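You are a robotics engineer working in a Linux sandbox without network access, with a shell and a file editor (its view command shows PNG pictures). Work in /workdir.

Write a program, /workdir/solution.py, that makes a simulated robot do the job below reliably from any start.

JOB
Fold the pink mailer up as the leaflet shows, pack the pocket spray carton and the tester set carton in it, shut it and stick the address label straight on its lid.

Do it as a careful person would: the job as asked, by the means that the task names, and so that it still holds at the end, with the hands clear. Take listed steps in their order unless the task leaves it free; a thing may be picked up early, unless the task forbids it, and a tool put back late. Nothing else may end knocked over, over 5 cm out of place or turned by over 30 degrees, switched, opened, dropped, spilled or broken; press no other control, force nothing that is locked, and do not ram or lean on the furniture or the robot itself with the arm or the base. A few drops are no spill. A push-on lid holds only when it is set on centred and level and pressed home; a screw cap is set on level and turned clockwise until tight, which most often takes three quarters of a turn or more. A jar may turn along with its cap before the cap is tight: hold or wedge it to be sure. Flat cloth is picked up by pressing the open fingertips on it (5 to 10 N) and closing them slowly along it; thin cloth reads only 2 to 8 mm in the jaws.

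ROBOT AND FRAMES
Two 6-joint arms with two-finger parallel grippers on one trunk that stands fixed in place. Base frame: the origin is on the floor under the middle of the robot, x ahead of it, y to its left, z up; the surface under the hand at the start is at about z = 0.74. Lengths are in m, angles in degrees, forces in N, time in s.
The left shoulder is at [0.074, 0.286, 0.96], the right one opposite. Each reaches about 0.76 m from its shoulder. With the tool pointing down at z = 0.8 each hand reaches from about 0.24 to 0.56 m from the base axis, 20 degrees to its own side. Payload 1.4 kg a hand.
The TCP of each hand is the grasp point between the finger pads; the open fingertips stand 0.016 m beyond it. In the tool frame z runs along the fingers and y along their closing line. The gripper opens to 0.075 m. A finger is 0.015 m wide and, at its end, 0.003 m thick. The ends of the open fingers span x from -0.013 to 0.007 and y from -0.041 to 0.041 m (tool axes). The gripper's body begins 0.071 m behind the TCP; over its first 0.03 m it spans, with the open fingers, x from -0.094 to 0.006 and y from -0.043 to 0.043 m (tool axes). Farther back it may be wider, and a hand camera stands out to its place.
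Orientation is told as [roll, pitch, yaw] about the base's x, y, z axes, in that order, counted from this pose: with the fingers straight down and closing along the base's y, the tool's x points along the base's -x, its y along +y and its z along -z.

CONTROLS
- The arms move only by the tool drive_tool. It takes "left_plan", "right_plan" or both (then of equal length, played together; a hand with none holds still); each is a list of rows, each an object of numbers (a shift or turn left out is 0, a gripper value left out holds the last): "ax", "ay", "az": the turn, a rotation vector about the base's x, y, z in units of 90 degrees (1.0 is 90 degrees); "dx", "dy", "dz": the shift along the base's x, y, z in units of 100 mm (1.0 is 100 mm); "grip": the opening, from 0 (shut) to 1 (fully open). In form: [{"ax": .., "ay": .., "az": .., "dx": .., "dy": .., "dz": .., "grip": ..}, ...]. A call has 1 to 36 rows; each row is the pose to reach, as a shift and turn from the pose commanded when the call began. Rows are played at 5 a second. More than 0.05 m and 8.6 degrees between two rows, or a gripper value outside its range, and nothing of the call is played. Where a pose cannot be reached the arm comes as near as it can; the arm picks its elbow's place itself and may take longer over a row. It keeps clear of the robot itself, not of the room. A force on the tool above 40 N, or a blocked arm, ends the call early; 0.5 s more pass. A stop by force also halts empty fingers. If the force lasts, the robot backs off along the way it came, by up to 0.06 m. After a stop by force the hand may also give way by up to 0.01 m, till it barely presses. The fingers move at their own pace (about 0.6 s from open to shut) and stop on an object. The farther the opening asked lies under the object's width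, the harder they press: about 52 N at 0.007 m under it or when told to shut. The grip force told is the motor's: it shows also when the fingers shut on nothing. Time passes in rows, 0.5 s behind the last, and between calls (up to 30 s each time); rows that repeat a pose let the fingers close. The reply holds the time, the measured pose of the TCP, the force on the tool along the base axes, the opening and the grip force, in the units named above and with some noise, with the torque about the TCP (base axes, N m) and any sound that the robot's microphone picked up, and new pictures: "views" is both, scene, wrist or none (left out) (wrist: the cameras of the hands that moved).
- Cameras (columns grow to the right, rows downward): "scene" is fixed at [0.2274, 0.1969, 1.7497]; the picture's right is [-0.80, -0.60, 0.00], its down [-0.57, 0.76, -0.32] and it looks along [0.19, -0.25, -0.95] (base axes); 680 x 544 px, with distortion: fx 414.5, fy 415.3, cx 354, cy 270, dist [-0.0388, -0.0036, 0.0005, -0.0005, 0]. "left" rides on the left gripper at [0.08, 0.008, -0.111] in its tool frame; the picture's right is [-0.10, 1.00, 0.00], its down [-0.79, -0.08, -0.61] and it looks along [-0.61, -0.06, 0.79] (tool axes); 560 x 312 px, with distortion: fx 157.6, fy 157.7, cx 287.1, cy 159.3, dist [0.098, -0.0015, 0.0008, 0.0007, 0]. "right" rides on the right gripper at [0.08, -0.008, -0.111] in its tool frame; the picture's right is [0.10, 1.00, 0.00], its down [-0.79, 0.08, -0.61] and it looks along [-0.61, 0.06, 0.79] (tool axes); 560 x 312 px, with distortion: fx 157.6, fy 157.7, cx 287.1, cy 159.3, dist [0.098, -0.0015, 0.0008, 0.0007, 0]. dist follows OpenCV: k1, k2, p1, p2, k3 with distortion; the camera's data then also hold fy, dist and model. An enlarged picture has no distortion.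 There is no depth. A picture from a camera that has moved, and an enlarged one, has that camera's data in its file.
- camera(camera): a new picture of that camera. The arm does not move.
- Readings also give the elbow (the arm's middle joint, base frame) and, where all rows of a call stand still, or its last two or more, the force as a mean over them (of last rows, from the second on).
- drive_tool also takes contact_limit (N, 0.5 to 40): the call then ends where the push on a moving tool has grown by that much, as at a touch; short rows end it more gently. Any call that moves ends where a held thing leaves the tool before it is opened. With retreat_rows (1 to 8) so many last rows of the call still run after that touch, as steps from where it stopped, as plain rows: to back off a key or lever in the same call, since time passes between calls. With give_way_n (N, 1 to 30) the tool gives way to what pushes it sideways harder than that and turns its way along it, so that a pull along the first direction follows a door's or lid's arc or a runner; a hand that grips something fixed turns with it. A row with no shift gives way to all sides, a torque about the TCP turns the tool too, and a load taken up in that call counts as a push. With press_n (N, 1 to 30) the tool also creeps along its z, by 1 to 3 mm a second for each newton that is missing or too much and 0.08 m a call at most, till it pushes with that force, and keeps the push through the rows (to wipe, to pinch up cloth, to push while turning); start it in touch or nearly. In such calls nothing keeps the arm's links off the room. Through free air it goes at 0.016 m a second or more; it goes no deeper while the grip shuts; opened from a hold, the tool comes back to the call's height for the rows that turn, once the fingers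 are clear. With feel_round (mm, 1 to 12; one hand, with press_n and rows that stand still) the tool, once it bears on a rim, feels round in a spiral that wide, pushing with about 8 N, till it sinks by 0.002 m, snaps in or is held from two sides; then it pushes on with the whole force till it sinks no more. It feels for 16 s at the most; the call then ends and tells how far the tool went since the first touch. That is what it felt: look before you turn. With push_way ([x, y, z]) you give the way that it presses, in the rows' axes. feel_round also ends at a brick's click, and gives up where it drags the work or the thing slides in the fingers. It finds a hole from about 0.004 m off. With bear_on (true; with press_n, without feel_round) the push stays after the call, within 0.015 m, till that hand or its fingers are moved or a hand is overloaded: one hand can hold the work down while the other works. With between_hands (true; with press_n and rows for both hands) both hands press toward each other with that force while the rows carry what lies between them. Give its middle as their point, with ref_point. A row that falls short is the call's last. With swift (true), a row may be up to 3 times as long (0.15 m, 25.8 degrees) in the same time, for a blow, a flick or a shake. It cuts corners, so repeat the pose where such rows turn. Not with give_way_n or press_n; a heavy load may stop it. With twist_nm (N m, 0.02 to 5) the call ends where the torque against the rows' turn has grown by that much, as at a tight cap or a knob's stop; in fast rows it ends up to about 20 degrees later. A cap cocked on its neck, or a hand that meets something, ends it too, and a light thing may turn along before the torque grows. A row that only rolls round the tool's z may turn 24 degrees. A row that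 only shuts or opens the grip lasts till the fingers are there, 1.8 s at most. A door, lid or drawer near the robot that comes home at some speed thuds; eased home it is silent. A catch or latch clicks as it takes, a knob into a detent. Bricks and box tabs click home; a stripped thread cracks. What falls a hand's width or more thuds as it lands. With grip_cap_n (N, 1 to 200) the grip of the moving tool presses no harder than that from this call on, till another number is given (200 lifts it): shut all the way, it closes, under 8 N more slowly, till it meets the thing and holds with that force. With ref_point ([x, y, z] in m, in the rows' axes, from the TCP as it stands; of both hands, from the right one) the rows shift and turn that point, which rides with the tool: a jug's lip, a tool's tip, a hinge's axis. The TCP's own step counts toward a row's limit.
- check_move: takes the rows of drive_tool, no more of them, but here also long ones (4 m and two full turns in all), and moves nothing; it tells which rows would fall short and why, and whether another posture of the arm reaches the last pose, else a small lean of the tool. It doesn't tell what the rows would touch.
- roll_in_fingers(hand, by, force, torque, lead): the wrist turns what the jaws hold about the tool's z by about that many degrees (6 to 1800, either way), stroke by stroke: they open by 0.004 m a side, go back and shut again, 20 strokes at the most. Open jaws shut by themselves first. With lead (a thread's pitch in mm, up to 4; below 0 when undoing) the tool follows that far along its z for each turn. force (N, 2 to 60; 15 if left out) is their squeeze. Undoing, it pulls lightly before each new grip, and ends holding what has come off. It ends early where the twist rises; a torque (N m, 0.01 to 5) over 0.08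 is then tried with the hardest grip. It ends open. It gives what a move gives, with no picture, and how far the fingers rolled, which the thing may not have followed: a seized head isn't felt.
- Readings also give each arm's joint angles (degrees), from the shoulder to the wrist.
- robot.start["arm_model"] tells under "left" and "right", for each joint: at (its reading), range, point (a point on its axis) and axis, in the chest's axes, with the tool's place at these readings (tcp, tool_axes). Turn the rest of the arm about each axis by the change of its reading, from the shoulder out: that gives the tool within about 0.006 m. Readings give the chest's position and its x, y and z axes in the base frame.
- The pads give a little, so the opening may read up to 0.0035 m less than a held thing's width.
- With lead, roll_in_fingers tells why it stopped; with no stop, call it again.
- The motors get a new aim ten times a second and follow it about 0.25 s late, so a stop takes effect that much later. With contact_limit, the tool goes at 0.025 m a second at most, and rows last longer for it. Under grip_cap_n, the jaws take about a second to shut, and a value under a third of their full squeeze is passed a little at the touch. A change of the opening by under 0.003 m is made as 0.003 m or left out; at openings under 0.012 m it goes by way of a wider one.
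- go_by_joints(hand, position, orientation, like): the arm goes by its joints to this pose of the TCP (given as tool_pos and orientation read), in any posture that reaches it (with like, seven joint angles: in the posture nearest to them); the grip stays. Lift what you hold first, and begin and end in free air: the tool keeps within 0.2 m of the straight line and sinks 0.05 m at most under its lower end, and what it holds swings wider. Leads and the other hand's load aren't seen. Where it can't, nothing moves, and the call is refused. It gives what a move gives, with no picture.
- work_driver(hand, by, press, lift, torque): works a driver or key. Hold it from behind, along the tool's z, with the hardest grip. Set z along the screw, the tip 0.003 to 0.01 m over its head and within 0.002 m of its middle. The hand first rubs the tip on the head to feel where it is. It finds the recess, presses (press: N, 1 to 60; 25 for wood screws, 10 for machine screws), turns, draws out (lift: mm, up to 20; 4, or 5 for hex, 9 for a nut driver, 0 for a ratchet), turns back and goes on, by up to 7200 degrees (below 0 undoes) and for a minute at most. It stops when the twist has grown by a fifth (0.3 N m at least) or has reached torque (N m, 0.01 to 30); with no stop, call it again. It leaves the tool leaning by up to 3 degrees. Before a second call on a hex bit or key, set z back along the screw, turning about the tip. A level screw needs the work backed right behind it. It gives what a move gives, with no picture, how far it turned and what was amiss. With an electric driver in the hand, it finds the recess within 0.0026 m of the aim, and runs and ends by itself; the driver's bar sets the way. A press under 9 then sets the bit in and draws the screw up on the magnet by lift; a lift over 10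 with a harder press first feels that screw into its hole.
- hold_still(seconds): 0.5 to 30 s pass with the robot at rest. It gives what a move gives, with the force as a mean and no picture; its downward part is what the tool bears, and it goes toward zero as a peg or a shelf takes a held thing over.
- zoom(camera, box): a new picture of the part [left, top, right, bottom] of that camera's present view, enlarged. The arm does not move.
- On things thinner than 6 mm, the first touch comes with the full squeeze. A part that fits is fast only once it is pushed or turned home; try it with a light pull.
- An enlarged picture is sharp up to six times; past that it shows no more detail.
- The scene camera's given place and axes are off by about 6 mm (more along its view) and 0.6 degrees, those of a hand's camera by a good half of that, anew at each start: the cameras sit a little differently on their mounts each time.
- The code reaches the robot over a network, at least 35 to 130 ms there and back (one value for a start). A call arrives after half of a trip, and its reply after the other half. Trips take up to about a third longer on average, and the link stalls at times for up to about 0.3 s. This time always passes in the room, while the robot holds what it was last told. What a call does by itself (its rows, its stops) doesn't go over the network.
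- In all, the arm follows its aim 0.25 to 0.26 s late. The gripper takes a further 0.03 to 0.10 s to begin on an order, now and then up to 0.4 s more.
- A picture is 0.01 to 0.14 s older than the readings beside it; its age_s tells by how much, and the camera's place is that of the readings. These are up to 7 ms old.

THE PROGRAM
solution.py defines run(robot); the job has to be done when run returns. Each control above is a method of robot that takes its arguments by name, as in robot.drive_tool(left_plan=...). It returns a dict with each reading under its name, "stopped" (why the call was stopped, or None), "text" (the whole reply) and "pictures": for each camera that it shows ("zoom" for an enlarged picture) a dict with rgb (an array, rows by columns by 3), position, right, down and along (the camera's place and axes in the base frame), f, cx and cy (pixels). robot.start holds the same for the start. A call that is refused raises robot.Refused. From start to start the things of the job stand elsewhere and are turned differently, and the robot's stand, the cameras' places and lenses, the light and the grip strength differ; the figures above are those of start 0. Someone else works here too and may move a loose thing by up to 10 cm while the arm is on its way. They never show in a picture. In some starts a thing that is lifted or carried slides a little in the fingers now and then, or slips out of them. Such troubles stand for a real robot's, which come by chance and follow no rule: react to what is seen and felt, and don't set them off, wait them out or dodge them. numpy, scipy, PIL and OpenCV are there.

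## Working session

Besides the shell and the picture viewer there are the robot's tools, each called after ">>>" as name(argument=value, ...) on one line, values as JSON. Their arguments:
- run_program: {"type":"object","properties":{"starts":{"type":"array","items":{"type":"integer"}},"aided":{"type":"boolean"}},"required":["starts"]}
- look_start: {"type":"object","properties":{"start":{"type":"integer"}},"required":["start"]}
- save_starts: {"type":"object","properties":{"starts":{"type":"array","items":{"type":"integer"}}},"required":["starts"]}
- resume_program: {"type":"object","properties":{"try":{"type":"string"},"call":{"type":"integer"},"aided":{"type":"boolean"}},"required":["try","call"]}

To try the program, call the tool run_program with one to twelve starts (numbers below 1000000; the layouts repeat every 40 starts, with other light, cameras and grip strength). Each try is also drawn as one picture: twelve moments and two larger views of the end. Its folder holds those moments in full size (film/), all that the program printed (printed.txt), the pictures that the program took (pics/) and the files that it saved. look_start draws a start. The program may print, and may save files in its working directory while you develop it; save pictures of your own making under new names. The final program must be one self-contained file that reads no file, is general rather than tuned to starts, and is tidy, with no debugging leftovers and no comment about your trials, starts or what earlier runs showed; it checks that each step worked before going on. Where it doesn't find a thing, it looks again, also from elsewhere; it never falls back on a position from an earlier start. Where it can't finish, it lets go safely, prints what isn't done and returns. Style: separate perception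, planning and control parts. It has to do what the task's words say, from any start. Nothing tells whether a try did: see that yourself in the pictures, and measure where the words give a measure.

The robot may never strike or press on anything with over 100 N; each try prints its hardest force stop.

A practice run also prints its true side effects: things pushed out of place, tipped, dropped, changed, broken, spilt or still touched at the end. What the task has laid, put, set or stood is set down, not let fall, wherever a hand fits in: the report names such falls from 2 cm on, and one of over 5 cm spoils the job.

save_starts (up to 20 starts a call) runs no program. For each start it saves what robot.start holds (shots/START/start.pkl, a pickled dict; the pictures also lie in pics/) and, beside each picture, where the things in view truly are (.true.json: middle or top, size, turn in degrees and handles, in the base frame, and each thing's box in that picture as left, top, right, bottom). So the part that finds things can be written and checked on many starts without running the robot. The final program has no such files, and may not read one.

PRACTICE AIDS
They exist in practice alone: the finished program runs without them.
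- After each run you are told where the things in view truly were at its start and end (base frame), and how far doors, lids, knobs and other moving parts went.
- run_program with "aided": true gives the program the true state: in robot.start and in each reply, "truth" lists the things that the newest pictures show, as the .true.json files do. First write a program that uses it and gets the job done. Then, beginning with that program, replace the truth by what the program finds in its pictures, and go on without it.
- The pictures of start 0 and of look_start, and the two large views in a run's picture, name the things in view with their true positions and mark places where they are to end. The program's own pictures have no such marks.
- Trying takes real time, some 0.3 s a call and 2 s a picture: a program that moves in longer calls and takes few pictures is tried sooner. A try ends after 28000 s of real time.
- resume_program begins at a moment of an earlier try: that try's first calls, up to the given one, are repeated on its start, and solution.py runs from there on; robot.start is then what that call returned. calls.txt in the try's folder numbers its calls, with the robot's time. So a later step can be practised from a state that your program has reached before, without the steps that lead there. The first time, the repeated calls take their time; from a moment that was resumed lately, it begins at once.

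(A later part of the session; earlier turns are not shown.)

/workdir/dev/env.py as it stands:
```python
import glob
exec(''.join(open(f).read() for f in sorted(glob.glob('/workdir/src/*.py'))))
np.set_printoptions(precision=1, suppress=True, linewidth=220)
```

```bash
cd /workdir; cat src/a_base.py src/f_moves.py
```

```text
"""Fold the pink mailer, pack both cartons, shut it and stick the label on its lid.

All lengths inside the program are millimetres and all angles degrees.
Mailer axes: u to the right, v from the front wall towards the lid, w upwards.
"""
import re
from contextlib import contextmanager, suppress

import cv2
import numpy as np
from scipy.spatial import ConvexHull, cKDTree
from scipy.spatial.transform import Rotation

# ============================================================== geometry

TABLE = 740.0
HANDS = ('left', 'right')
SIDE = {'left': 1, 'right': -1}
OTHER = {'left': 'right', 'right': 'left'}
MARK = {'left': '-', 'right': '+'}
DOWN = np.diag([-1.0, 1.0, -1.0])


class Failure(Exception):
    """A step that could not be made to work."""


def require(condition, complaint):
    if not condition:
        raise Failure(complaint)


def vec(*parts):
    return np.array(parts, float)


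def unit(v):
    v = np.asarray(v, float)
    return v / np.linalg.norm(v)


def sind(angle):
    return np.sin(np.radians(angle))


def cosd(angle):
    return np.cos(np.radians(angle))


def wrap(angle, period=360):
    return (angle + period / 2) % period - period / 2


def turn(rotvec):
    """Rotation matrix of a rotation vector given in degrees."""
    return cv2.Rodrigues(np.radians(np.asarray(rotvec, float)))[0]


def turn_of(matrix):
    return Rotation.from_matrix(matrix).as_rotvec(degrees=True)


def pose(position=(0, 0, 0), rotation=np.eye(3)):
    out = np.eye(4)
    out[:3, :3], out[:3, 3] = rotation, position
    return out


def about(point, rotvec):
    """The rigid motion that turns about an axis through a point."""
    rotation = turn(rotvec)
    return pose(point - rotation @ point, rotation)


def flat_pose(x, y, yaw):
    return pose((x, y, TABLE), turn((0, 0, yaw)))


def yaw_of(frame):
    return np.degrees(np.arctan2(frame[1, 0], frame[0, 0]))


def apart(first, second, lever=100):
    """How far two level poses differ, a turn counted at the end of a lever."""
    return np.hypot(np.linalg.norm((first - second)[:2, 3]),
                    lever * np.radians(wrap(yaw_of(first) - yaw_of(second))))


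def inverse(frame):
    return pose(-frame[:3, :3].T @ frame[:3, 3], frame[:3, :3].T)


def apply(frame, points):
    """Points taken into a frame's parent; a stack of frames gives a stack of results."""
    points = np.asarray(points, float)
    origin = frame[..., :3, 3] if frame.ndim == 2 or points.ndim == 1 else frame[..., None, :3, 3]
    return points @ np.swapaxes(frame[..., :3, :3], -1, -2) + origin


def dot(a, b):
    return (a * b).sum(-1)


def arc(centre, radius, first, last, count):
    return [(centre[0] + radius * cosd(a), centre[1] + radius * sind(a))
            for a in np.linspace(first, last, count)]


def along_edges(polygon, spacing):
    """Evenly spaced points on a polygon's edges, with the direction of their edge."""
    points, ways = [], []
    for a, b in zip(polygon, np.roll(polygon, -1, 0)):
        count = max(1, round(np.linalg.norm(b - a) / spacing))
        points += [a + (b - a) * (k + 0.5) / count for k in range(count)]
        ways += [unit(b - a)] * count
    return np.array(points), np.array(ways)


# ============================================================== the mailer's shape

CARD = 1.6
HALF_U, HALF_V = 87.0, 51.3
WALL = 58.5
EAR_U, WING_U = 84.2, 77.2
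TOP_U, INNER_U, FLAP_END = 145.5, 151.4, 208.3
LID_V, TUCK_V, TUCK_END = 109.7, 209.4, 262.5


class Panel:
    """One flat piece of the blank and the crease that joins it to its parent."""

    def __init__(self, parent, pivot, axis, outline):
        self.parent = parent
        self.pivot, self.axis = vec(*pivot, CARD / 2), vec(*axis, 0)
        self.outline = np.array([(u, v, CARD / 2) for u, v in outline])


def mailer_panels():
    """The panels by name; '+' marks those on the +u side and '-' those opposite."""
    def both_sides(half):
        return half + [(-u, v) for u, v in half[::-1]]

    panels = {
        'base': Panel(None, (0, 0), (0, 0), both_sides([(HALF_U, -HALF_V), (HALF_U, HALF_V)])),
        'front': Panel('base', (0, -HALF_V), (-1, 0), both_sides(
            arc((0, -LID_V), 11, 75, 0, 4) + [(85, -LID_V), (85, -HALF_V)])),
        'back': Panel('base', (0, HALF_V), (1, 0), both_sides([(85, HALF_V), (85, LID_V)])),
        'lid': Panel('back', (0, LID_V), (1, 0), both_sides([(78, LID_V), (78, TUCK_V)])),
        'tuck': Panel('lid', (0, TUCK_V), (1, 0), both_sides(
            [(73, TUCK_V)] + arc((53, TUCK_END - 20), 20, 0, 90, 5)))}
    ear = [(EAR_U, 54), (127, 54), (131.3, 58), (131.3, 92), (106, 107), (EAR_U, 108.5)]
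    wing = [(WING_U, 112.5), (86, 114), (92, 116.5), (102, 123.3), (113, 134.7), (122, 146.7),
            (127.3, 155.5), (127.3, 187), (WING_U, 204.5)]
    for mark, s in (('+', 1), ('-', -1)):
        def add(name, parent, outline):
            panels[name + mark] = Panel(parent, (s * outline[0][0], 0), (0, -s),
                                        [(s * u, v) for u, v in outline])

        def strip(u0, v0, u1, v1):
            return [(u0, -v0), (u1, -v1), (u1, v1), (u0, v0)]

        add('front ear', 'front', [(u, -v) for u, v in ear])
        add('back ear', 'back', ear)
        add('outer', 'base', strip(HALF_U, 52.5, TOP_U, 52.5))
        add('top', 'outer' + mark, strip(TOP_U, 48.7, INNER_U, 48.7))
        add('inner', 'top' + mark, strip(INNER_U, 48.3, FLAP_END, 45.5))
        add('wing', 'lid', wing)
    return panels


PANELS = mailer_panels()
CREASES = [name for name in PANELS if name != 'base']


def panel_frames(base, folds):
    """For each panel, the motion that takes it from the flat blank to its folded place."""
    frames = {'base': base}
    for name in CREASES:
        panel = PANELS[name]
        angle = folds.get(name, 0)
        frames[name] = frames[panel.parent]
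        if angle:
            frames[name] = frames[name] @ about(panel.pivot, panel.axis * angle)
    return frames


# ============================================================== the other things' shapes
# Label axes: u across, v along it from the free end to the far end, origin at its middle.

CARTONS = {'spray': vec(95, 52, 18), 'tester': vec(82, 46, 17)}
LABEL = vec(60, 80)
FEEDER = vec(120, 118, 75)
FEEDER_BEHIND_LABEL = 43.0


# ============================================================== planning: the folds
# These ways are lists of stops in the mailer's axes.

LID_LEFT, LID_AWAY = 0.0, -90.0
LANDING = 14
UPRIGHT = {'front': 89, 'back': 89}
GRIPS = {'front': ('front', 45, 38, 40), 'lid': ('lid', 50, 80, 40), 'tuck': ('tuck', 38, 10, 30)}


class Hinge:
    """A place on a crease, from which points are named by radius and angle."""

    def __init__(self, name, station=0.0, folds=UPRIGHT):
        panel = PANELS[name]
        frame = panel_frames(np.eye(4), folds)[panel.parent]
        self.origin = apply(frame, panel.pivot + abs(panel.axis) * station)
        self.up = frame[:3, 2]
        self.out = frame[:3, :3] @ np.cross(UP, panel.axis)

    def ray(self, angle):
        return self.out * cosd(angle) + self.up * sind(angle)

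    def at(self, radius, angle, behind=0.0):
        """The point on the flap when folded to `angle`, or so far off its outer face."""
        return self.origin + radius * self.ray(angle) + behind * self.ray(angle - 90)

    def press(self, radius, angle, rotation, moment=0.0, behind=4.0, **more):
        """Shut fingertips that push the flap to `angle` against its crease's moment (N mm)."""
        return touch(self.at(radius, angle, behind), rotation,
                     push=self.ray(angle + 90) * moment / radius, **{'speed': 70, **more})


def stance(hand, inward=0.0, forward=0.0, yaw=0.0, facing=LID_AWAY):
    """A lean of the tool in the axes of a mailer that faces a given way."""
    return turn((0, 0, -facing)) @ lean(hand, inward, forward, yaw)


def touch(point, rotation, gap=0.0, across=0.0, **more):
    return Stop(tip_at(point, rotation, across), gap, **more)


def press_on(point, rotation, force):
    """Come down gently on a point and push."""
    down = touch(point, rotation, speed=LANDING)
    return [down.moved(UP * 14), down, down.but(push=UP * -force)]


def pinch_way(hand, place, folds):
    """Take the front wall, the lid or the tuck flap where it stands, and hold its wall upright."""
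    crease, station, radius, inward = GRIPS[place]
    upright = {'front': 90, 'back': 90, 'lid': folds.get('lid', 0) * (place == 'lid')}

    def grip(state, gap, forward=0, **more):
        point = Hinge(crease, -SIDE[hand] * station, state).at(radius, state.get(crease, 0))
        rotation = turn((state.get('lid', 0) * (state is upright), 0, 0)) @ stance(hand, inward, forward, -90)
        return touch(point, rotation, gap, **more)

    around = grip(folds, 40 if place == 'front' else 60, speed=80)
    away = UP * {'front': 45, 'lid': 90, 'tuck': 60}[place]
    return [grip(folds, around.gap, 8 * (place != 'front')).moved(away), around, grip(upright, 30, speed=60),
            grip(upright, 0, rest=0.4), grip(upright, 0, push=UP * -5)]


def prise_way():
    """Lift the tuck flap's edge with a finger's pad and pinch it; then the stops that swing the lid up."""
    hinge, edge = Hinge('back'), TUCK_END - HALF_V

    def pad(radius, angle, inward, outward=0.0, onward=0.0, gap=40, **more):
        return touch(hinge.at(radius, angle), stance('left', inward, facing=LID_LEFT), gap, gap / 2,
                     push=hinge.ray(angle) * outward + hinge.ray(angle + 90) * onward, **{'speed': 50, **more})

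    outside, bite = pad(edge + 9, 0, 6, speed=LANDING), edge - 25
    return [outside.moved(UP * 14), outside, pad(edge + 9, 0, 6, 0, -3), pad(edge, 0, 6, -7, -3, speed=20),
            pad(edge, 0, 6, -6), pad(edge, 6, 6, -5, 1), pad(edge, 12, 14, -5, 1), pad(edge - 4, 14, 40, -4, 1),
            pad(edge - 12, 15, 62, -2, 1), pad(bite, 16, 68), pad(bite, 18, 68, gap=0, rest=0.6)], [
        *(pad(bite, angle, 94 - angle, 2.5, 0.6, 0, speed=80) for angle in (26, 37, 48)),
        pad(bite, 60, 36, 2.5, 0.6, 0, speed=80, rest=2), pad(bite, 42, 50, gap=0, speed=100),
        pad(bite, 24, 66, gap=0, speed=100), pad(bite, 18, 66, rest=0.4), pad(edge + 25, 15, 66, speed=100)]


def back_wall_way():
    """Slip under the raised lid and bend the back wall well beyond upright."""
    hinge = Hinge('back')

    def tip(radius, angle, inward, moment=140, **more):
        return hinge.press(radius, angle, stance('left', inward, facing=LID_LEFT), moment, **more)

    rise = [tip(*spot, speed=100) for spot in (
        (240, 12, 52, 0), (232, 5, 48, 0), (198, 5, 48, 0), (180, 20, 56), (160, 34, 64), (125, 48, 68),
        (85, 62, 66), (52, 76, 58), (46, 90, 55))]
    return [*rise, *(tip(46, angle, 50, speed=40) for angle in (100, 110, 120, 130)),
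            tip(46, 140, 45, 200, speed=40), tip(46, 148, 43, 280, speed=40, rest=10), tip(46, 135, 45, 130),
            tip(46, 120, 50, 60), tip(46, 100, 50, 0), tip(46, 70, 50, 0), tip(80, 45, 50, 0)]


def hold_down_way(hand):
    """Press on the base while the other hand bends a wall."""
    if hand == 'right':
        return press_on(vec(0, -30, CARD + 1), stance(hand, 40, facing=LID_LEFT), 18)
    return press_on(vec(-50, 20, CARD + 1), stance(hand, -8, 32, facing=LID_LEFT), 15)


def tilt_way(folds):
    """Lean the pinched lid back, so that the front wall's edge rises."""
    hinge, held = Hinge('back'), pinch_way('left', 'lid', folds)[-2]
    return [held.placed(about(hinge.origin, (to - 90, 0, 0))).but(push=hinge.ray(to) * -3, rest=0, speed=60)
            for to in np.linspace(90, folds['back'] - 36, 5)]


def front_wall_way():
    """The stops that slip the fingertips under the lifted front wall, and those that bend it."""
    hinge = Hinge('front', 35)

    def tip(radius, angle, inward=50, moment=150, **more):
        return hinge.press(radius, angle, stance('right', inward, facing=LID_LEFT), moment,
                           **{'speed': 40, **more})

    under = [tip(radius, 0, 40, 0, behind=-height) for radius, height in ((72, 24), (68, 3), (44, 3))]
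    return under, [tip(44, 15, 42, 60), tip(45, 30, 46, 100), *(tip(45, angle) for angle in range(45, 136, 15)),
                   tip(45, 154, 44, 300, rest=12), tip(45, 135, 45, 100), tip(45, 120, 50, 50),
                   tip(45, 100, 50, 0), tip(45, 70, 50, 0), tip(90, 55, 50, 0, speed=100)]


def ear_way(hand, wall):
    """Push an ear round and far beyond its place, so that it springs back to just there."""
    back = wall == 'back'
    hinge = Hinge(f'{wall} ear{MARK[hand]}', (HALF_V + 26) * (1 if back else -1))

    def tip(angle, moment=45, radius=36, behind=5, **more):
        part = np.clip(angle / 130, 0, 1)
        rotation = stance(hand, 45 + 17 * part, 35 * part if back else 12 - 5 * part)
        return hinge.press(radius, angle, rotation, moment, behind, **more).moved(UP * -8 * part)

    start = tip(0, 0, 38, 22)
    return [start.moved(UP * 45), start, tip(0, 0, 38), *map(tip, range(15, 136, 15)),
            tip(150, rest=8), *(tip(angle, 0) for angle in (130, 110, 90, 70)),
            tip(45, 0, 50).moved(UP * 40)]


def scoop_way(hand):
    """The fingertips go under the lifted side flap. Gives stops and the mailer's lift at each."""
    hinge = Hinge('outer' + MARK[hand], -13)
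    lifts = [100, 100, *range(94, 3, -10)]
    radii = [148, *np.interp(lifts[1:], (4, 80, 100), (90, 100, 114))]
    angles = [-11, *np.interp(lifts[1:], (4, 100), (42, -15))]
    return [hinge.press(radius, angle, stance(hand, 55, 10 + angle / 5), behind=0).moved(UP * lift)
            for radius, angle, lift in zip(radii, angles, lifts)], lifts


def roll_way(hand, curled=False):
    """Raise the outer wall and roll the inner wall over the ears; the last stop squeezes both together."""
    hinge = Hinge('outer' + MARK[hand], -13)

    def inner(inside, height, inward, gap, push=(0, 0), speed=40, **more):
        return touch(hinge.origin - hinge.out * inside + UP * height, stance(hand, inward, 28), gap,
                     -SIDE[hand] * gap / 2, push=UP * push[1] - hinge.out * push[0], speed=speed, **more)

    if curled:
        lead = [hinge.press(radius, angle, stance(hand, inward, 28), moment, gap=gap, across=SIDE[hand] * gap / 2)
                for radius, angle, inward, moment, gap in ((95, 28, 60, 0, 75), (42, 28, 60, 0, 75),
                                                           (42, 60, 56, 60, 75), (42, 90, 45, 120, 66))]
    else:
        lead = [hinge.press(70, 58, stance(hand, 55, 25), 90), hinge.press(45, 70, stance(hand, 55, 28), 90),
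                hinge.press(45, 92, stance(hand, 50, 28), 150), inner(-4, 92, 45, 0, (2, 0), 70),
                inner(12, 94, 45, 0, (2.5, -0.5), 70), inner(28, 86, 35, 30, (2, -1.5), 50)]
    return lead + [inner(38, 66, 22, 54, (1, -2.5), rest=0.4), inner(36, 48, 15, 48, (0, -2.5), rest=0.4),
                   inner(30, 33, 8, 38, (0, -2), rest=0.4), inner(24, 24, 0, 29, (0, -1), rest=0.4),
                   inner(14, 22, 0, 18, speed=20, rest=0.4), inner(3, 22, 0, 0, speed=60, rest=1)]


def click_way(hand):
    """Press on the double wall's top, which drives its tab home."""
    way = press_on(vec(-SIDE[hand] * (HALF_U - 5), -3, WALL + CARD), stance(hand, 12, 22, 50), 17)
    return way + [way[1], way[0].moved(UP * 20, speed=100)]


def wing_way(hand):
    hinge = Hinge('wing' + MARK[hand], LID_V + 60)

    def tip(angle, moment=70, radius=38, behind=5, **more):
        rotation = stance(hand, 60, 35 * np.clip(angle / 130, 0, 1))
        return hinge.press(radius, angle, rotation, moment, behind, **more)

    return [tip(0, 0, 75, 32), tip(0, 0, 38, 32), tip(0, 0), *map(tip, range(15, 151, 15)),
            tip(162, rest=8), *(tip(angle, 0) for angle in (140, 115, 90, 65)), tip(45, 0, 70)]


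def tuck_way(hand):
    """Turn the pinched tuck flap about its crease, then let go of it."""
    held = pinch_way(hand, 'tuck', UPRIGHT)[-2]

    def flap(angle):
        lid = -max(0, angle - 50) / 2
        return panel_frames(np.eye(4), {'back': 90, 'lid': lid, 'tuck': angle})['tuck']

    def turned(angle, **more):
        return held.placed(flap(angle) @ inverse(flap(0))).but(**{'push': UP * -2, 'rest': 0, **more})

    free = turned(50, gap=36, push=(0, 0, 0), rest=0.6)
    return [*map(turned, range(0, 81, 10)), turned(88, rest=6), turned(70), turned(50), free,
            free.moved(free.tool[:3, 2] * -60)]


def lid_way(hand, folds):
    """One finger leads the tuck flap in behind the front wall, the other presses the lid shut."""
    station, first, slack = -SIDE[hand] * 5, folds.get('lid', 0), folds['tuck']
    top = Hinge('lid', station)

    def straddle(lid, tuck, radius, forward, inward=0.0, onward=0.0, gap=None, behind=2.5):
        lid = max(lid, first + lid / 10)
        point = Hinge('tuck', station, {**UPRIGHT, 'lid': lid}).at(radius, tuck, behind)
        gap = gap or ((point - top.origin) @ top.ray(lid + 90) - 1) / cosd(lid - forward)
        spoke = unit(top.origin - point)
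        return touch(point, stance(hand, 15, forward, -90), gap, -SIDE[hand] * gap / 2, speed=40,
                     push=spoke * inward + np.cross(spoke, (1, 0, 0)) * onward)

    def press(angle, gap, forward, force, **more):
        return touch(top.at(64, angle, 1.5), stance(hand, 15, forward, -90), gap,
                     SIDE[hand] * gap / 2, push=UP * -force, speed=30, **more)

    home = [press(76, 66, 20, 3), press(90, 70, 15, 5), press(90, 70, 15, 10, rest=8),
            press(90, 70, 15, 0), press(90, 70, 15, 0).moved(UP * 70, speed=100)]
    if first > 66:
        return [press(first, 66, 20, 0).moved(UP * 30), *home]
    start = straddle(0, slack, 44, 10, gap=70, behind=22)
    return [start.moved(UP * 15), start, straddle(0, slack, 44, 10, gap=70),
            straddle(4, slack + 15, 42, 10, 1.5, 0.3, 70), straddle(6, 78, 42, 8, 3.5, 0.4, 70),
            straddle(8, 92, 40, 6, 3.7, 0.3, 60), straddle(12, 104, 36, 6, 3.7, 0.6),
            straddle(28, 110, 35, 6, 3.2, 1.6), straddle(40, 112, 35, 8, 2, 2),
            *(straddle(lid, 112, 35, lid - 37, 1, 2) for lid in (50, 58, 65)), press(70, 56, 26, 2), *home]


# ============================================================== planning: the cartons

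GRIP_DEPTH = 9.0
RESTING_HEIGHT = {'spray': CARD, 'tester': CARD + CARTONS['spray'][2]}


def carton_balls(name, held):
    """Balls in tool axes that fill a carton in the hand."""
    spots = [CARTONS[name] * (a, b, 1) / 2 - vec(a, b, 0) * 12 for a in (-1, 0, 1) for b in (-1, 1)]
    return np.c_[apply(inverse(held), spots), [14] * len(spots)]


def packed_place(name, base):
    """Where a carton is let go: just over the floor, or over the carton that went in first."""
    return base @ pose((0, -3, 13 if name == 'spray' else 24), turn((7, 0, 0)))


def setting_way(goal, held, height):
    low = Stop(goal @ held, 0, speed=40)
    return [low.moved(goal[:3, 2] * height), low]


def in_tray(name, place, base):
    corners = apply(inverse(base) @ place, SHAPES[name].faces['top'].outline)
    return (abs(corners[:, :2]) < (HALF_U, HALF_V + 4)).all()


def plan_carry(room, name, start, goal):
    """How much room the best grip leaves, the tool in the carton's axes, and the goal either way round."""
    options = []
    for spin in (0, 180):
        for tilt in (-12, 0, 12, 24, 36):
            held = tip_at(UP * (CARTONS[name][2] - GRIP_DEPTH), turn((0, 0, spin)) @ lean('left', 0, tilt))
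            clearance = room.clearances((start @ held)[None]).min()
            for end in (goal, goal @ flat_shift((0, 0, 180))):
                tools = np.array([start @ held, end @ held])
                ease = min(joint_room(room.hand, np.vstack([tools, pose(UP * 50) @ tools])).min() - 4, clearance)
                options.append((min(ease, 12) - abs(tilt - 6) / 12, held, end))
    return max(options, key=lambda option: option[0])


# ============================================================== planning: the label

BITE = 13.0
LABEL_SPOT = pose((20, 0, WALL + CARD))


class LabelGrip:
    """A pinch on the label's free end by fingers that come `askew`; ways are in the label's axes."""

    LAYING_SLOPE = 48

    def __init__(self, slope, askew, flip):
        self.slope, self.askew, self.flip = slope, askew, flip
        z = vec(sind(askew), cosd(askew), 0)
        x = np.cross(UP, z) * flip
        self.axes = np.stack([x, np.cross(z, x), z], 1)

    def at(self, v, w, slope, gap=0.0, **more):
        """The stop with the lower fingertip at this place and the label's end bent up by `slope`."""
        return touch(vec(0, v, w), turn((-slope, 0, 0)) @ self.axes, gap, -self.flip * gap / 2,
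                     **{'speed': 30, **more})

    def take_way(self):
        end, slope = -LABEL[1] / 2, self.slope
        v, w = end + BITE * cosd(slope), -BITE * sind(slope)
        clear = self.at(v - 18, w - 3, slope, 40)
        return [clear.moved(UP * 40), clear, self.at(v, w, slope, 36), self.at(end + BITE - 2, -2, slope, 20),
                self.at(end + BITE, 2, slope, rest=0.8)]

    def peel_way(self):
        return [self.at(v, w, self.slope) for v, w in ((-20, 25), (-10, 50), (0, 85))]

    def label_balls(self):
        """Balls in tool axes that fill the label in the jaws."""
        spots = [(u, v, 0) for u in (-20, 0, 20) for v in (0, 20, 40, 58)]
        return np.c_[apply(inverse(self.at(0, 0, 0).tool), spots), [16] * len(spots)]

    def lay_way(self, free=LABEL[1] - BITE):
        """Set the far edge down, lower the rest about it and slip out from under the near end."""
        def hinged(angle, lift=0):
            return self.at(LABEL[1] / 2 - free * cosd(angle), free * sind(angle) + lift, self.LAYING_SLOPE)

        end = LABEL[1] / 2 - free
        return [hinged(50, 25), hinged(50, 5), *map(hinged, (40, 25, 10, 4)),
                self.at(end, 4, self.LAYING_SLOPE, 24, rest=1), self.at(-55, 4, self.LAYING_SLOPE, 24),
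                self.at(-75, 30, self.LAYING_SLOPE, 24)]


def smooth_way():
    """Press the laid label down spot by spot, from its far end on."""
    way = []
    for v in (30, 10, -10, -32):
        above, down, pressed = press_on(vec(0, v, 1), stance('right', 0, 15), 7)
        way += [stop.but(gap=34) for stop in (above, down, pressed.but(rest=0.6), down, above.but(speed=60))]
    return way


def on_lid(label):
    """Whether a label at this pose in the mailer's axes lies straight and wholly on the lid."""
    corners = apply(label, SHAPES['label'].faces['top'].outline)
    return abs(wrap(yaw_of(label), 180)) < 6 and (abs(corners[:, :2]) < (WING_U, HALF_V + 3)).all()
```

```bash
cd /workdir; cat dev/harness.py | head -200; cat dev/off.py dev/vb.py
```

```text
import pickle, time, sys
np.set_printoptions(precision=1, suppress=True, linewidth=220)
OUT = []; LAST = {}; KNOWN = {}; SEEN = {}; OPT = dict(split=(), quiet=False)
NAMES = {'pink mailer ' + k: v for k, v in {'front wall': 'front', 'back wall': 'back', 'lid': 'lid', 'tuck flap': 'tuck', **{f'{s} {a}': b + m for s, m in (('left', '-'), ('right', '+')) for a, b in (('front ear', 'front ear'), ('back ear', 'back ear'), ('outer wall', 'outer'), ('wall top', 'top'), ('inner wall', 'inner'), ('lid wing', 'wing'))}}.items()}
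SHORT = {'front': 'F', 'back': 'B', 'lid': 'L', 'tuck': 'T', **{a + m: b + m for m in '+-' for a, b in (('front ear', 'fe'), ('back ear', 'be'), ('outer', 'o'), ('top', 't'), ('inner', 'i'), ('wing', 'w'))}}
def log(line, show=False):
    open('log.txt', 'a').write(line + '\n')
    if show or OPT.get('verbose'): print(line)
def note(*a):
    print(*[round(float(x), 2) if isinstance(x, (float, np.floating)) else x for x in a])
def absorb(t):
    if t is None: return
    LAST['truth'] = t = t['things'] if isinstance(t, dict) else t
    SEEN.update({x['name']: x for x in t}); KNOWN.update({NAMES[x['name']]: x['now'] for x in t if x['name'] in NAMES})
def angles(every=False):
    was = LAST.setdefault('shown', {}); o = []
    for k, v in sorted(KNOWN.items()):
        if abs(v - was.get(k, 0)) >= 1.5 or (every and abs(v) > 1.5): o.append(f'{SHORT[k]}={v:.0f}'); was[k] = v
    return ' '.join(o)
def true_place(name):
    t = SEEN[name]; return LAST.get('gauge', np.eye(4)) @ flat_pose(t['centre'][0] * 1000, t['centre'][1] * 1000, t['yaw'])
def true_base(): return true_place('pink mailer')
class Spy:
    def __init__(s, robot): s.robot = robot; s.start = robot.start; s.Refused = robot.Refused; s.n = 0; absorb(robot.start.get('truth'))
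    def __getattr__(s, name):
        def call(**kw):
            r = getattr(s.robot, name)(**kw); s.n += 1
            absorb(r.get('truth') or None)
            if 'time_s' in r: LAST['t'] = r['time_s']
            ex = [l for l in r['text'].split('\n') if l and not l.startswith(('left_', 'right_', 'chest', 'time_s', 'left joints', 'right joints', 'truth', 'stops so far'))]
            if r.get('stopped'): OUT.append(f'!!STOP@{s.n + (STATE["call"] if STATE else 0)}(' + r['stopped'][:70] + ')')
            elif name == 'check_move':
                if 'short' in r['text']: OUT.append('check(' + r['text'][r['text'].find('(') + 1:][:40])
            elif ex and name not in ('camera', 'zoom'): OUT.append('!(' + ';'.join(e.replace('out of reach, approached as far as the arm can', 'short')[:70] for e in ex) + ')')
            return r
        return call
def st(job, tag, *hands):
    aided = LAST.get('truth') is not None
    if aided: [job.rig.robot.camera(camera=c) for c in (*hands[:1], 'scene')]
    base = np.eye(4) if job.base is None else job.base; inv = inverse(base); out = ''
    def I(v): return '[' + ' '.join(str(int(round(x))) for x in v) + ']'
    for h in hands:
        a = job.rig[h]; out += f' {h[0]}{I(apply(inv, a.tip))} lag{I(inv[:3,:3] @ a.lag)} F{I(inv[:3,:3] @ a.load)} g{a.gap:.0f}'
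    if aided and 'pink mailer' in SEEN and job.base is not None:
        m = SEEN['pink mailer']; out += f' box{I(apply(inv, true_base()[:3, 3] + UP * (m["centre"][2] * 1000 - 741)))}y{wrap(yaw_of(true_base()) - yaw_of(base)):.0f}' + (f't{m["tilt"]}' if m['tilt'] else '')
    print(f'{tag}:{out} {angles()}')
def save(job, name):
    r = job.rig
    d = dict(arms={h: dict(sag=r[h].sag, offsets=r[h].offsets, mount=r[h].mount, command=r[h].command, aim=(r[h].aim.tool, r[h].aim.gap, r[h].aim.push)) for h in HANDS},
             known=KNOWN, seen=SEEN, scene_error=r.scene_error, scene_place=r.scene_place, call=r.robot.n + (STATE['call'] if STATE else 0),
             heard='click' * ('click' in r.heard), gains=r.gains, table=job.table and vars(job.table),
             job={k: v for k, v in job.__dict__.items() if k not in ('rig', 'survey', 'scene', 'table', 'overviews', 'label_grip') and not callable(v)})
    if job.label_grip: g = job.label_grip; d['grip'] = (g.slope, g.askew, g.flip)
    pickle.dump(d, open(name + '.pkl', 'wb')); log(f"[{name} {d['call']}]")
def trace(job, *names):
    """print the state after these methods; ways of steps named in OPT['split'] stop by stop"""
    for name in names:
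        def wrapped(*a, _f=getattr(job, name), _n=name, **k):
            hands = [h for h in a[:1] if isinstance(h, str) and h in HANDS]
            if _n == 'let_go' and a[0] not in job.holds: return
            try: return _f(*a, **k)
            finally: st(job, ' '.join([_n] + [x for x in a[1:] if isinstance(x, str)]), *hands)
        setattr(job, name, wrapped)
def slowly(job, hand, way, marks=None, tag=''):
    job.travel(hand, way[0].placed(job.base))
    for k, s in enumerate(way[1:], 1):
        job.play(hand, [s])
        if (marks is None and s.rest) or (marks and k in marks) or k == len(way) - 1: st(job, f'{tag}{k}', hand)
def begin(robot, kind=None):
    spy = Spy(robot)
    if STATE:
        spy.start = dict(spy.hold_still(seconds=0.5)); spy.start['pictures'] = {'scene': spy.camera(camera='scene')['pictures']['scene']}
    job = (kind or globals().get('Job', Eyes))(spy)
    if STATE:
        for h in HANDS: job.rig[h].__dict__.update(STATE['arms'][h]); job.rig[h].aim = Stop(*job.rig[h].aim)
        job.rig.scene_error = STATE['scene_error']; job.rig.gains = STATE['gains']; job.rig.heard = STATE.get('heard', ''); job.__dict__.update(STATE['job']); job.overviews = []
        if 'grip' in STATE: job.label_grip = LabelGrip(*STATE['grip'])
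        if STATE['table']: job.table = Table.__new__(Table); job.table.__dict__.update(STATE['table'])
        KNOWN.update(STATE.get('known', {})); SEEN.update(STATE.get('seen', {}))
        LAST['gauge'] = getattr(job, 'gauge', np.eye(4)); angles()
    job.scene = job.rig.placed('scene', spy.start['pictures']['scene'])
    return job
SNAPS = []
def snap(job, cam='scene', size=150, box=None):
    if cam == 'scene': v = job.rig.view('scene', job.scene.box_round(apply(job.base, [(a * size, b * size, c) for a in (-1, 1) for b in (-1, 1) for c in (0, 100)])))
    else: v = job.rig.view(cam, box)
    h = 270; SNAPS.append(cv2.resize(v.rgb, (v.rgb.shape[1] * h // v.rgb.shape[0], h), interpolation=cv2.INTER_AREA))
    rows, row = [], []
    for im in SNAPS:
        if sum(i.shape[1] for i in row) + im.shape[1] > 1100: rows.append(row); row = []
        row.append(im)
    rows = [np.hstack(r) for r in rows + [row]]; w = max(r.shape[1] for r in rows)
    cv2.imwrite('snaps.png', np.vstack([np.pad(r, ((0, 0), (0, w - r.shape[1]), (0, 0))) for r in rows])[..., ::-1])
    return v
def set_gauge(job):
    job.rig.view('scene'); LAST['gauge'] = np.eye(4); job.gauge = LAST['gauge'] = job.base @ inverse(true_base())
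TRUE_NAMES = dict(spray='pocket spray carton', tester='tester set carton', label='address label')
def cheat(job):
    job.rig.view('scene'); job.base = true_base(); job.folds.update(KNOWN)
def errors(job):
    for k, n in TRUE_NAMES.items():
        if k in job.places and n in SEEN: t = true_place(n); print(k, job.places[k][:2, 3], 'err', (job.places[k] - t)[:2, 3], round(wrap(yaw_of(job.places[k]) - yaw_of(t), 180 + 180 * (k == 'label'))), end='; ')
    print()

def P(b): return f'({b[0,3]:.0f},{b[1,3]:.0f},{yaw_of(b):.0f})'
def verr(job, names=()):
    if LAST.get('truth') is None or 'pink mailer' not in SEEN: return ''
    e = inverse(true_base()) @ job.base
    return f'<{e[0,3]:.0f},{e[1,3]:.0f},{yaw_of(e):.0f}' + ''.join(f' {SHORT[k]}{v:.0f}/{KNOWN[k]:.0f}' for k, v in job.folds.items() if k in KNOWN and (k in names or abs(v - KNOWN[k]) > (14 if k[:3] in ('top', 'inn') else 8))) + '>'
def watch(job, override=False, keep=True):
    """log vision errors and step results; optionally put the truth in its place"""
    aided = LAST.get('truth') is not None; last = []; out = OUT; G = globals()
    def calls(): return job.rig.robot.n + (STATE['call'] if STATE else 0)
    def flush(show=False): log(' '.join(out), show); out.clear()
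    def wrap_method(name, f): g = getattr(job, name); setattr(job, name, lambda *a, **k: f(g, *a, **k))
    def mview(g, *a, **k):
        v = g(*a, **k); last[:] = [v]; LAST['before'] = (job.base, dict(job.folds)); return v
    def dump(tag, v=None, **more):
        v = v or (last and last[0])
        if aided: job.rig.robot.camera(camera='scene')
        if not (keep and v): return
        pickle.dump(dict(tag=tag, rgb=v.rgb, frame=v.frame, focal=v.focal, centre=v.centre, dist=v.distortion, clear=v.clear, hand=v.hand, gains=job.rig.gains[v.hand or 'scene'], before=LAST.get('before'),
                         got=(job.base, dict(job.folds)), base=true_base() if aided else job.base, folds=dict(KNOWN), **more), open(f'view{calls():04d}.pkl', 'wb'))
    def look(g, hand):
        try: r = g(hand)
        except Failure as e: out.append('LOST'); dump(('look',)); raise
        dump(('look',)); out.append(hand[0] + verr(job))
        if override: job.base = true_base(); job.folds.update(KNOWN)
        return MAILER, job.base, job.folds
    def measure(g, hand, creases, angles, *a):
        g(hand, creases, angles, *a); dump(('measure', creases, angles)); out.append('m' + (verr(job, creases[:1]) or f'{job.folds[creases[0]]:.0f}'))
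        if override: job.base = true_base(); job.folds.update(KNOWN)
    def thing_error(name, place):
        if aided and TRUE_NAMES[name] in SEEN:
            e = inverse(true_place(TRUE_NAMES[name])) @ place; out.append(f'{name[:2]}<{e[0,3]:.0f},{e[1,3]:.0f},{wrap(yaw_of(e), 180):.0f}>')
    def look_at(g, name): r = g(name); thing_error(name, r[1]); return r
    def look_at_lid(g): r = g(); thing_error('label', r[1]); out.append('on' + P(inverse(job.base) @ r[1])); return r
    def find_things(g):
        g()
        for n in SHAPES: thing_error(n, job.places[n])
    def stand_clear(g):
        if sys.exc_info()[0] is Failure:
            out.append(f'CLEAR@{calls()}({sys.exc_info()[1]})')
            if OPT.get('snap_fail', True) and len(SNAPS) < 12 and job.base is not None: snap(job)
        g()
    def insist(g, step, *a, **k):
        def logged(*a):
            tag = ' '.join([step.__name__] + [x[0] if x in HANDS else x for x in a if isinstance(x, str)])
            try: r = step(*a)
            except Failure as e:
                out.insert(0, f'FAIL {tag}: {e}'); out.append(angles()); flush(True)
                if OPT.get('stop'): snap(job); raise SystemExit
                raise
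            if step.__name__ == 'calibrate' and aided: set_gauge(job)
            out.insert(0, tag + (P(job.base) if step.__name__ in ('lay_out_blank', 'bring') else '')); out.append(angles()); flush(); return r
        return g(logged, *a, **k)
    for n, f in dict(mailer_view=mview, look=look, measure=measure, look_at=look_at, look_at_lid=look_at_lid, find_things=find_things, insist=insist, stand_clear=stand_clear).items(): wrap_method(n, f)
    moved = G['was_moved']
    def was_moved(views, shape, base, folds={}):
        r = moved(views, shape, base, folds)
        if r: out.append('MOVED'); dump(('moved', shape.colour), views[0], place=base)
        return r and not override
    G['was_moved'] = was_moved
    return out
def verdict(job):
    if LAST.get('truth') is None: return
    for c in ('left', 'right', 'scene'): job.rig.robot.camera(camera=c)
    inv = inverse(true_base()); o = f't={LAST["t"]:.0f} ' + ' '.join(f'{SHORT[k]}{v:.0f}' for k, v in sorted(KNOWN.items()) if abs(v - 90) > 4 and k[:4] != 'wing')
    for k, n in TRUE_NAMES.items():
        if n in SEEN: o += f' {k[:2]}{P(inv @ true_place(n))}z{SEEN[n]["centre"][2] * 1000 - 740:.0f}'
    log('END ' + o, True)
PHASES = ['get_ready', 'fold_walls', 'fold_sides', 'pack_cartons', 'shut', 'label']
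def phases(job, last=99):
    """run the job from the saved step on, saving after each step, up to step `last`"""
    count = [0, 0]; job.done = getattr(job, 'done', 0); insist = job.insist
    def counted(step, *a, **k):
        if count[1]: return insist(step, *a, **k)
        count[0] += 1
        if count[0] <= job.done: return
        if count[0] > last: raise SystemExit
        if count[0] == job.done + 1 and count[0] > 16 and STATE and STATE['job']['done'] == job.done: job.folds = dict(keep)
        count[1] = 1; insist(step, *a, **k); count[1] = 0; job.done = count[0]
        if count[0] >= 3 and OPT.get('save', True): save(job, f's{count[0]}')
    job.insist = counted; keep = dict(job.folds)
    if job.done: job.find_things = lambda: None
    try:
        for p in PHASES: getattr(job, p)()
    except Failure as e: log(f'GAVE UP in step {count[0]}: {e}', True)
    except SystemExit: return
    job.stand_clear(); verdict(job)
"""offline loading of a run's pictures"""
exec(open('/workdir/dev/env.py').read())
import json, pickle, re, os
def load(run, name):
    d = json.load(open(f'/workdir/runs/{run}/pics/{name}.json')); d['rgb'] = cv2.imread(f'/workdir/runs/{run}/pics/{name}.png')[..., ::-1]
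    return d
class FakeRobot:
    def __init__(s, run):
        s.start = pickle.load(open(f'/workdir/shots/{int(run.split("start")[1]) % 40}/start.pkl', 'rb'))
def views(run):
    rig = Rig(FakeRobot(run)); on = {h: inverse(rig[h].reading) @ View(load(run, '000_' + h)).told for h in HANDS}
    out = []; last = 'scene'
    for f in sorted(glob.glob(f'/workdir/runs/{run}/pics/*.png')):
        n = os.path.basename(f)[:-4]
        if n.startswith('000'): continue
        v = View(load(run, n)); v.name = n; cam = n[4:]
        if cam == 'zoom': cam = 'scene' if v.told[2, 3] > 1500 else last
        if cam != 'scene': v.hand = last = cam; v.reading = v.told @ inverse(on[cam]); v.gap = 75
        out.append(v)
    return rig, out
def place(rig, v):
    v.frame = rig.scene_error @ v.told if not v.hand else camera_place(v, rig[v.hand].shifted(v.reading, rig[v.hand].offsets), rig[v.hand].mount)
def montage(ims, width=1200, name='/tmp/m.png'):
    rows, row = [], []
    for im in ims:
        if row and sum(i.shape[1] for i in row) + im.shape[1] > width: rows.append(row); row = []
        row.append(im)
    rows = [np.hstack([np.pad(i, ((0, max(j.shape[0] for j in r) - i.shape[0]), (0, 0), (0, 0))) for i in r]) for r in rows + [row]]; w = max(r.shape[1] for r in rows)
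    cv2.imwrite(name, np.vstack([np.pad(r, ((0, 0), (0, w - r.shape[1]), (0, 0))) for r in rows])[..., ::-1])
def dots(v, px, col=(255, 255, 0), im=None):
    im = np.ascontiguousarray(v.rgb).copy() if im is None else im
    for p in px[v.contains(px)]: im[int(round(p[1])), int(round(p[0]))] = col
    return im
"""vision bench on dumped views"""
exec(open('/workdir/dev/off.py').read())
SHORT = {'front': 'F', 'back': 'B', 'lid': 'L', 'tuck': 'T', **{a + m: b + m for m in '+-' for a, b in (('front ear', 'fe'), ('back ear', 'be'), ('outer', 'o'), ('top', 't'), ('inner', 'i'), ('wing', 'w'))}}
def loadview(f):
    d = pickle.load(open(f, 'rb')); fr = d['frame']
    v = View(dict(rgb=d['rgb'], right=fr[:3, 0], down=fr[:3, 1], along=fr[:3, 2], position=fr[:3, 3] / 1000, f=d['focal'][0], fy=d['focal'][1], cx=d['centre'][0], cy=d['centre'][1], dist=d['dist']), d['gains'])
    v.clear = d['clear']; v.hand = d['hand']; d['name'] = f.split('/')[-2][:3] + ':' + f[-7:-4]
    return v, d
def allviews(pat='*'): return [loadview(f) for f in sorted(glob.glob(f'/workdir/runs/{pat}/view*.pkl'))]
def overlay(v, sets, zoom=2, pad=25):
    pts = np.vstack([MAILER.points('outline', b, f) for b, f, c in sets]); l, t, r, bt = map(int, v.box_round(pts, pad))
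    im = cv2.resize(np.clip(v.rgb[t:bt, l:r] * 1.35, 0, 255).astype(np.uint8), None, fx=zoom, fy=zoom, interpolation=cv2.INTER_CUBIC)
    for b, f, c in sets:
        if c is None: continue
        for p in (v.project(MAILER.points('edge', b, f)) - (l, t) + 0.5) * zoom - 0.5:
            if 0 <= p[0] < im.shape[1] - 1 and 0 <= p[1] < im.shape[0] - 1: im[int(round(p[1])), int(round(p[0]))] = c
    return np.ascontiguousarray(im[::-1, ::-1])
def err(d, base, folds, tol=5):
    e = inverse(d['base']) @ base
    return f'<{e[0,3]:.0f},{e[1,3]:.0f},{yaw_of(e):.0f}' + ''.join(f' {SHORT[k]}{a:.0f}/{d["folds"][k]:.0f}' for k, a in folds.items() if k in d['folds'] and abs(a - d['folds'][k]) > tol) + '>'
```

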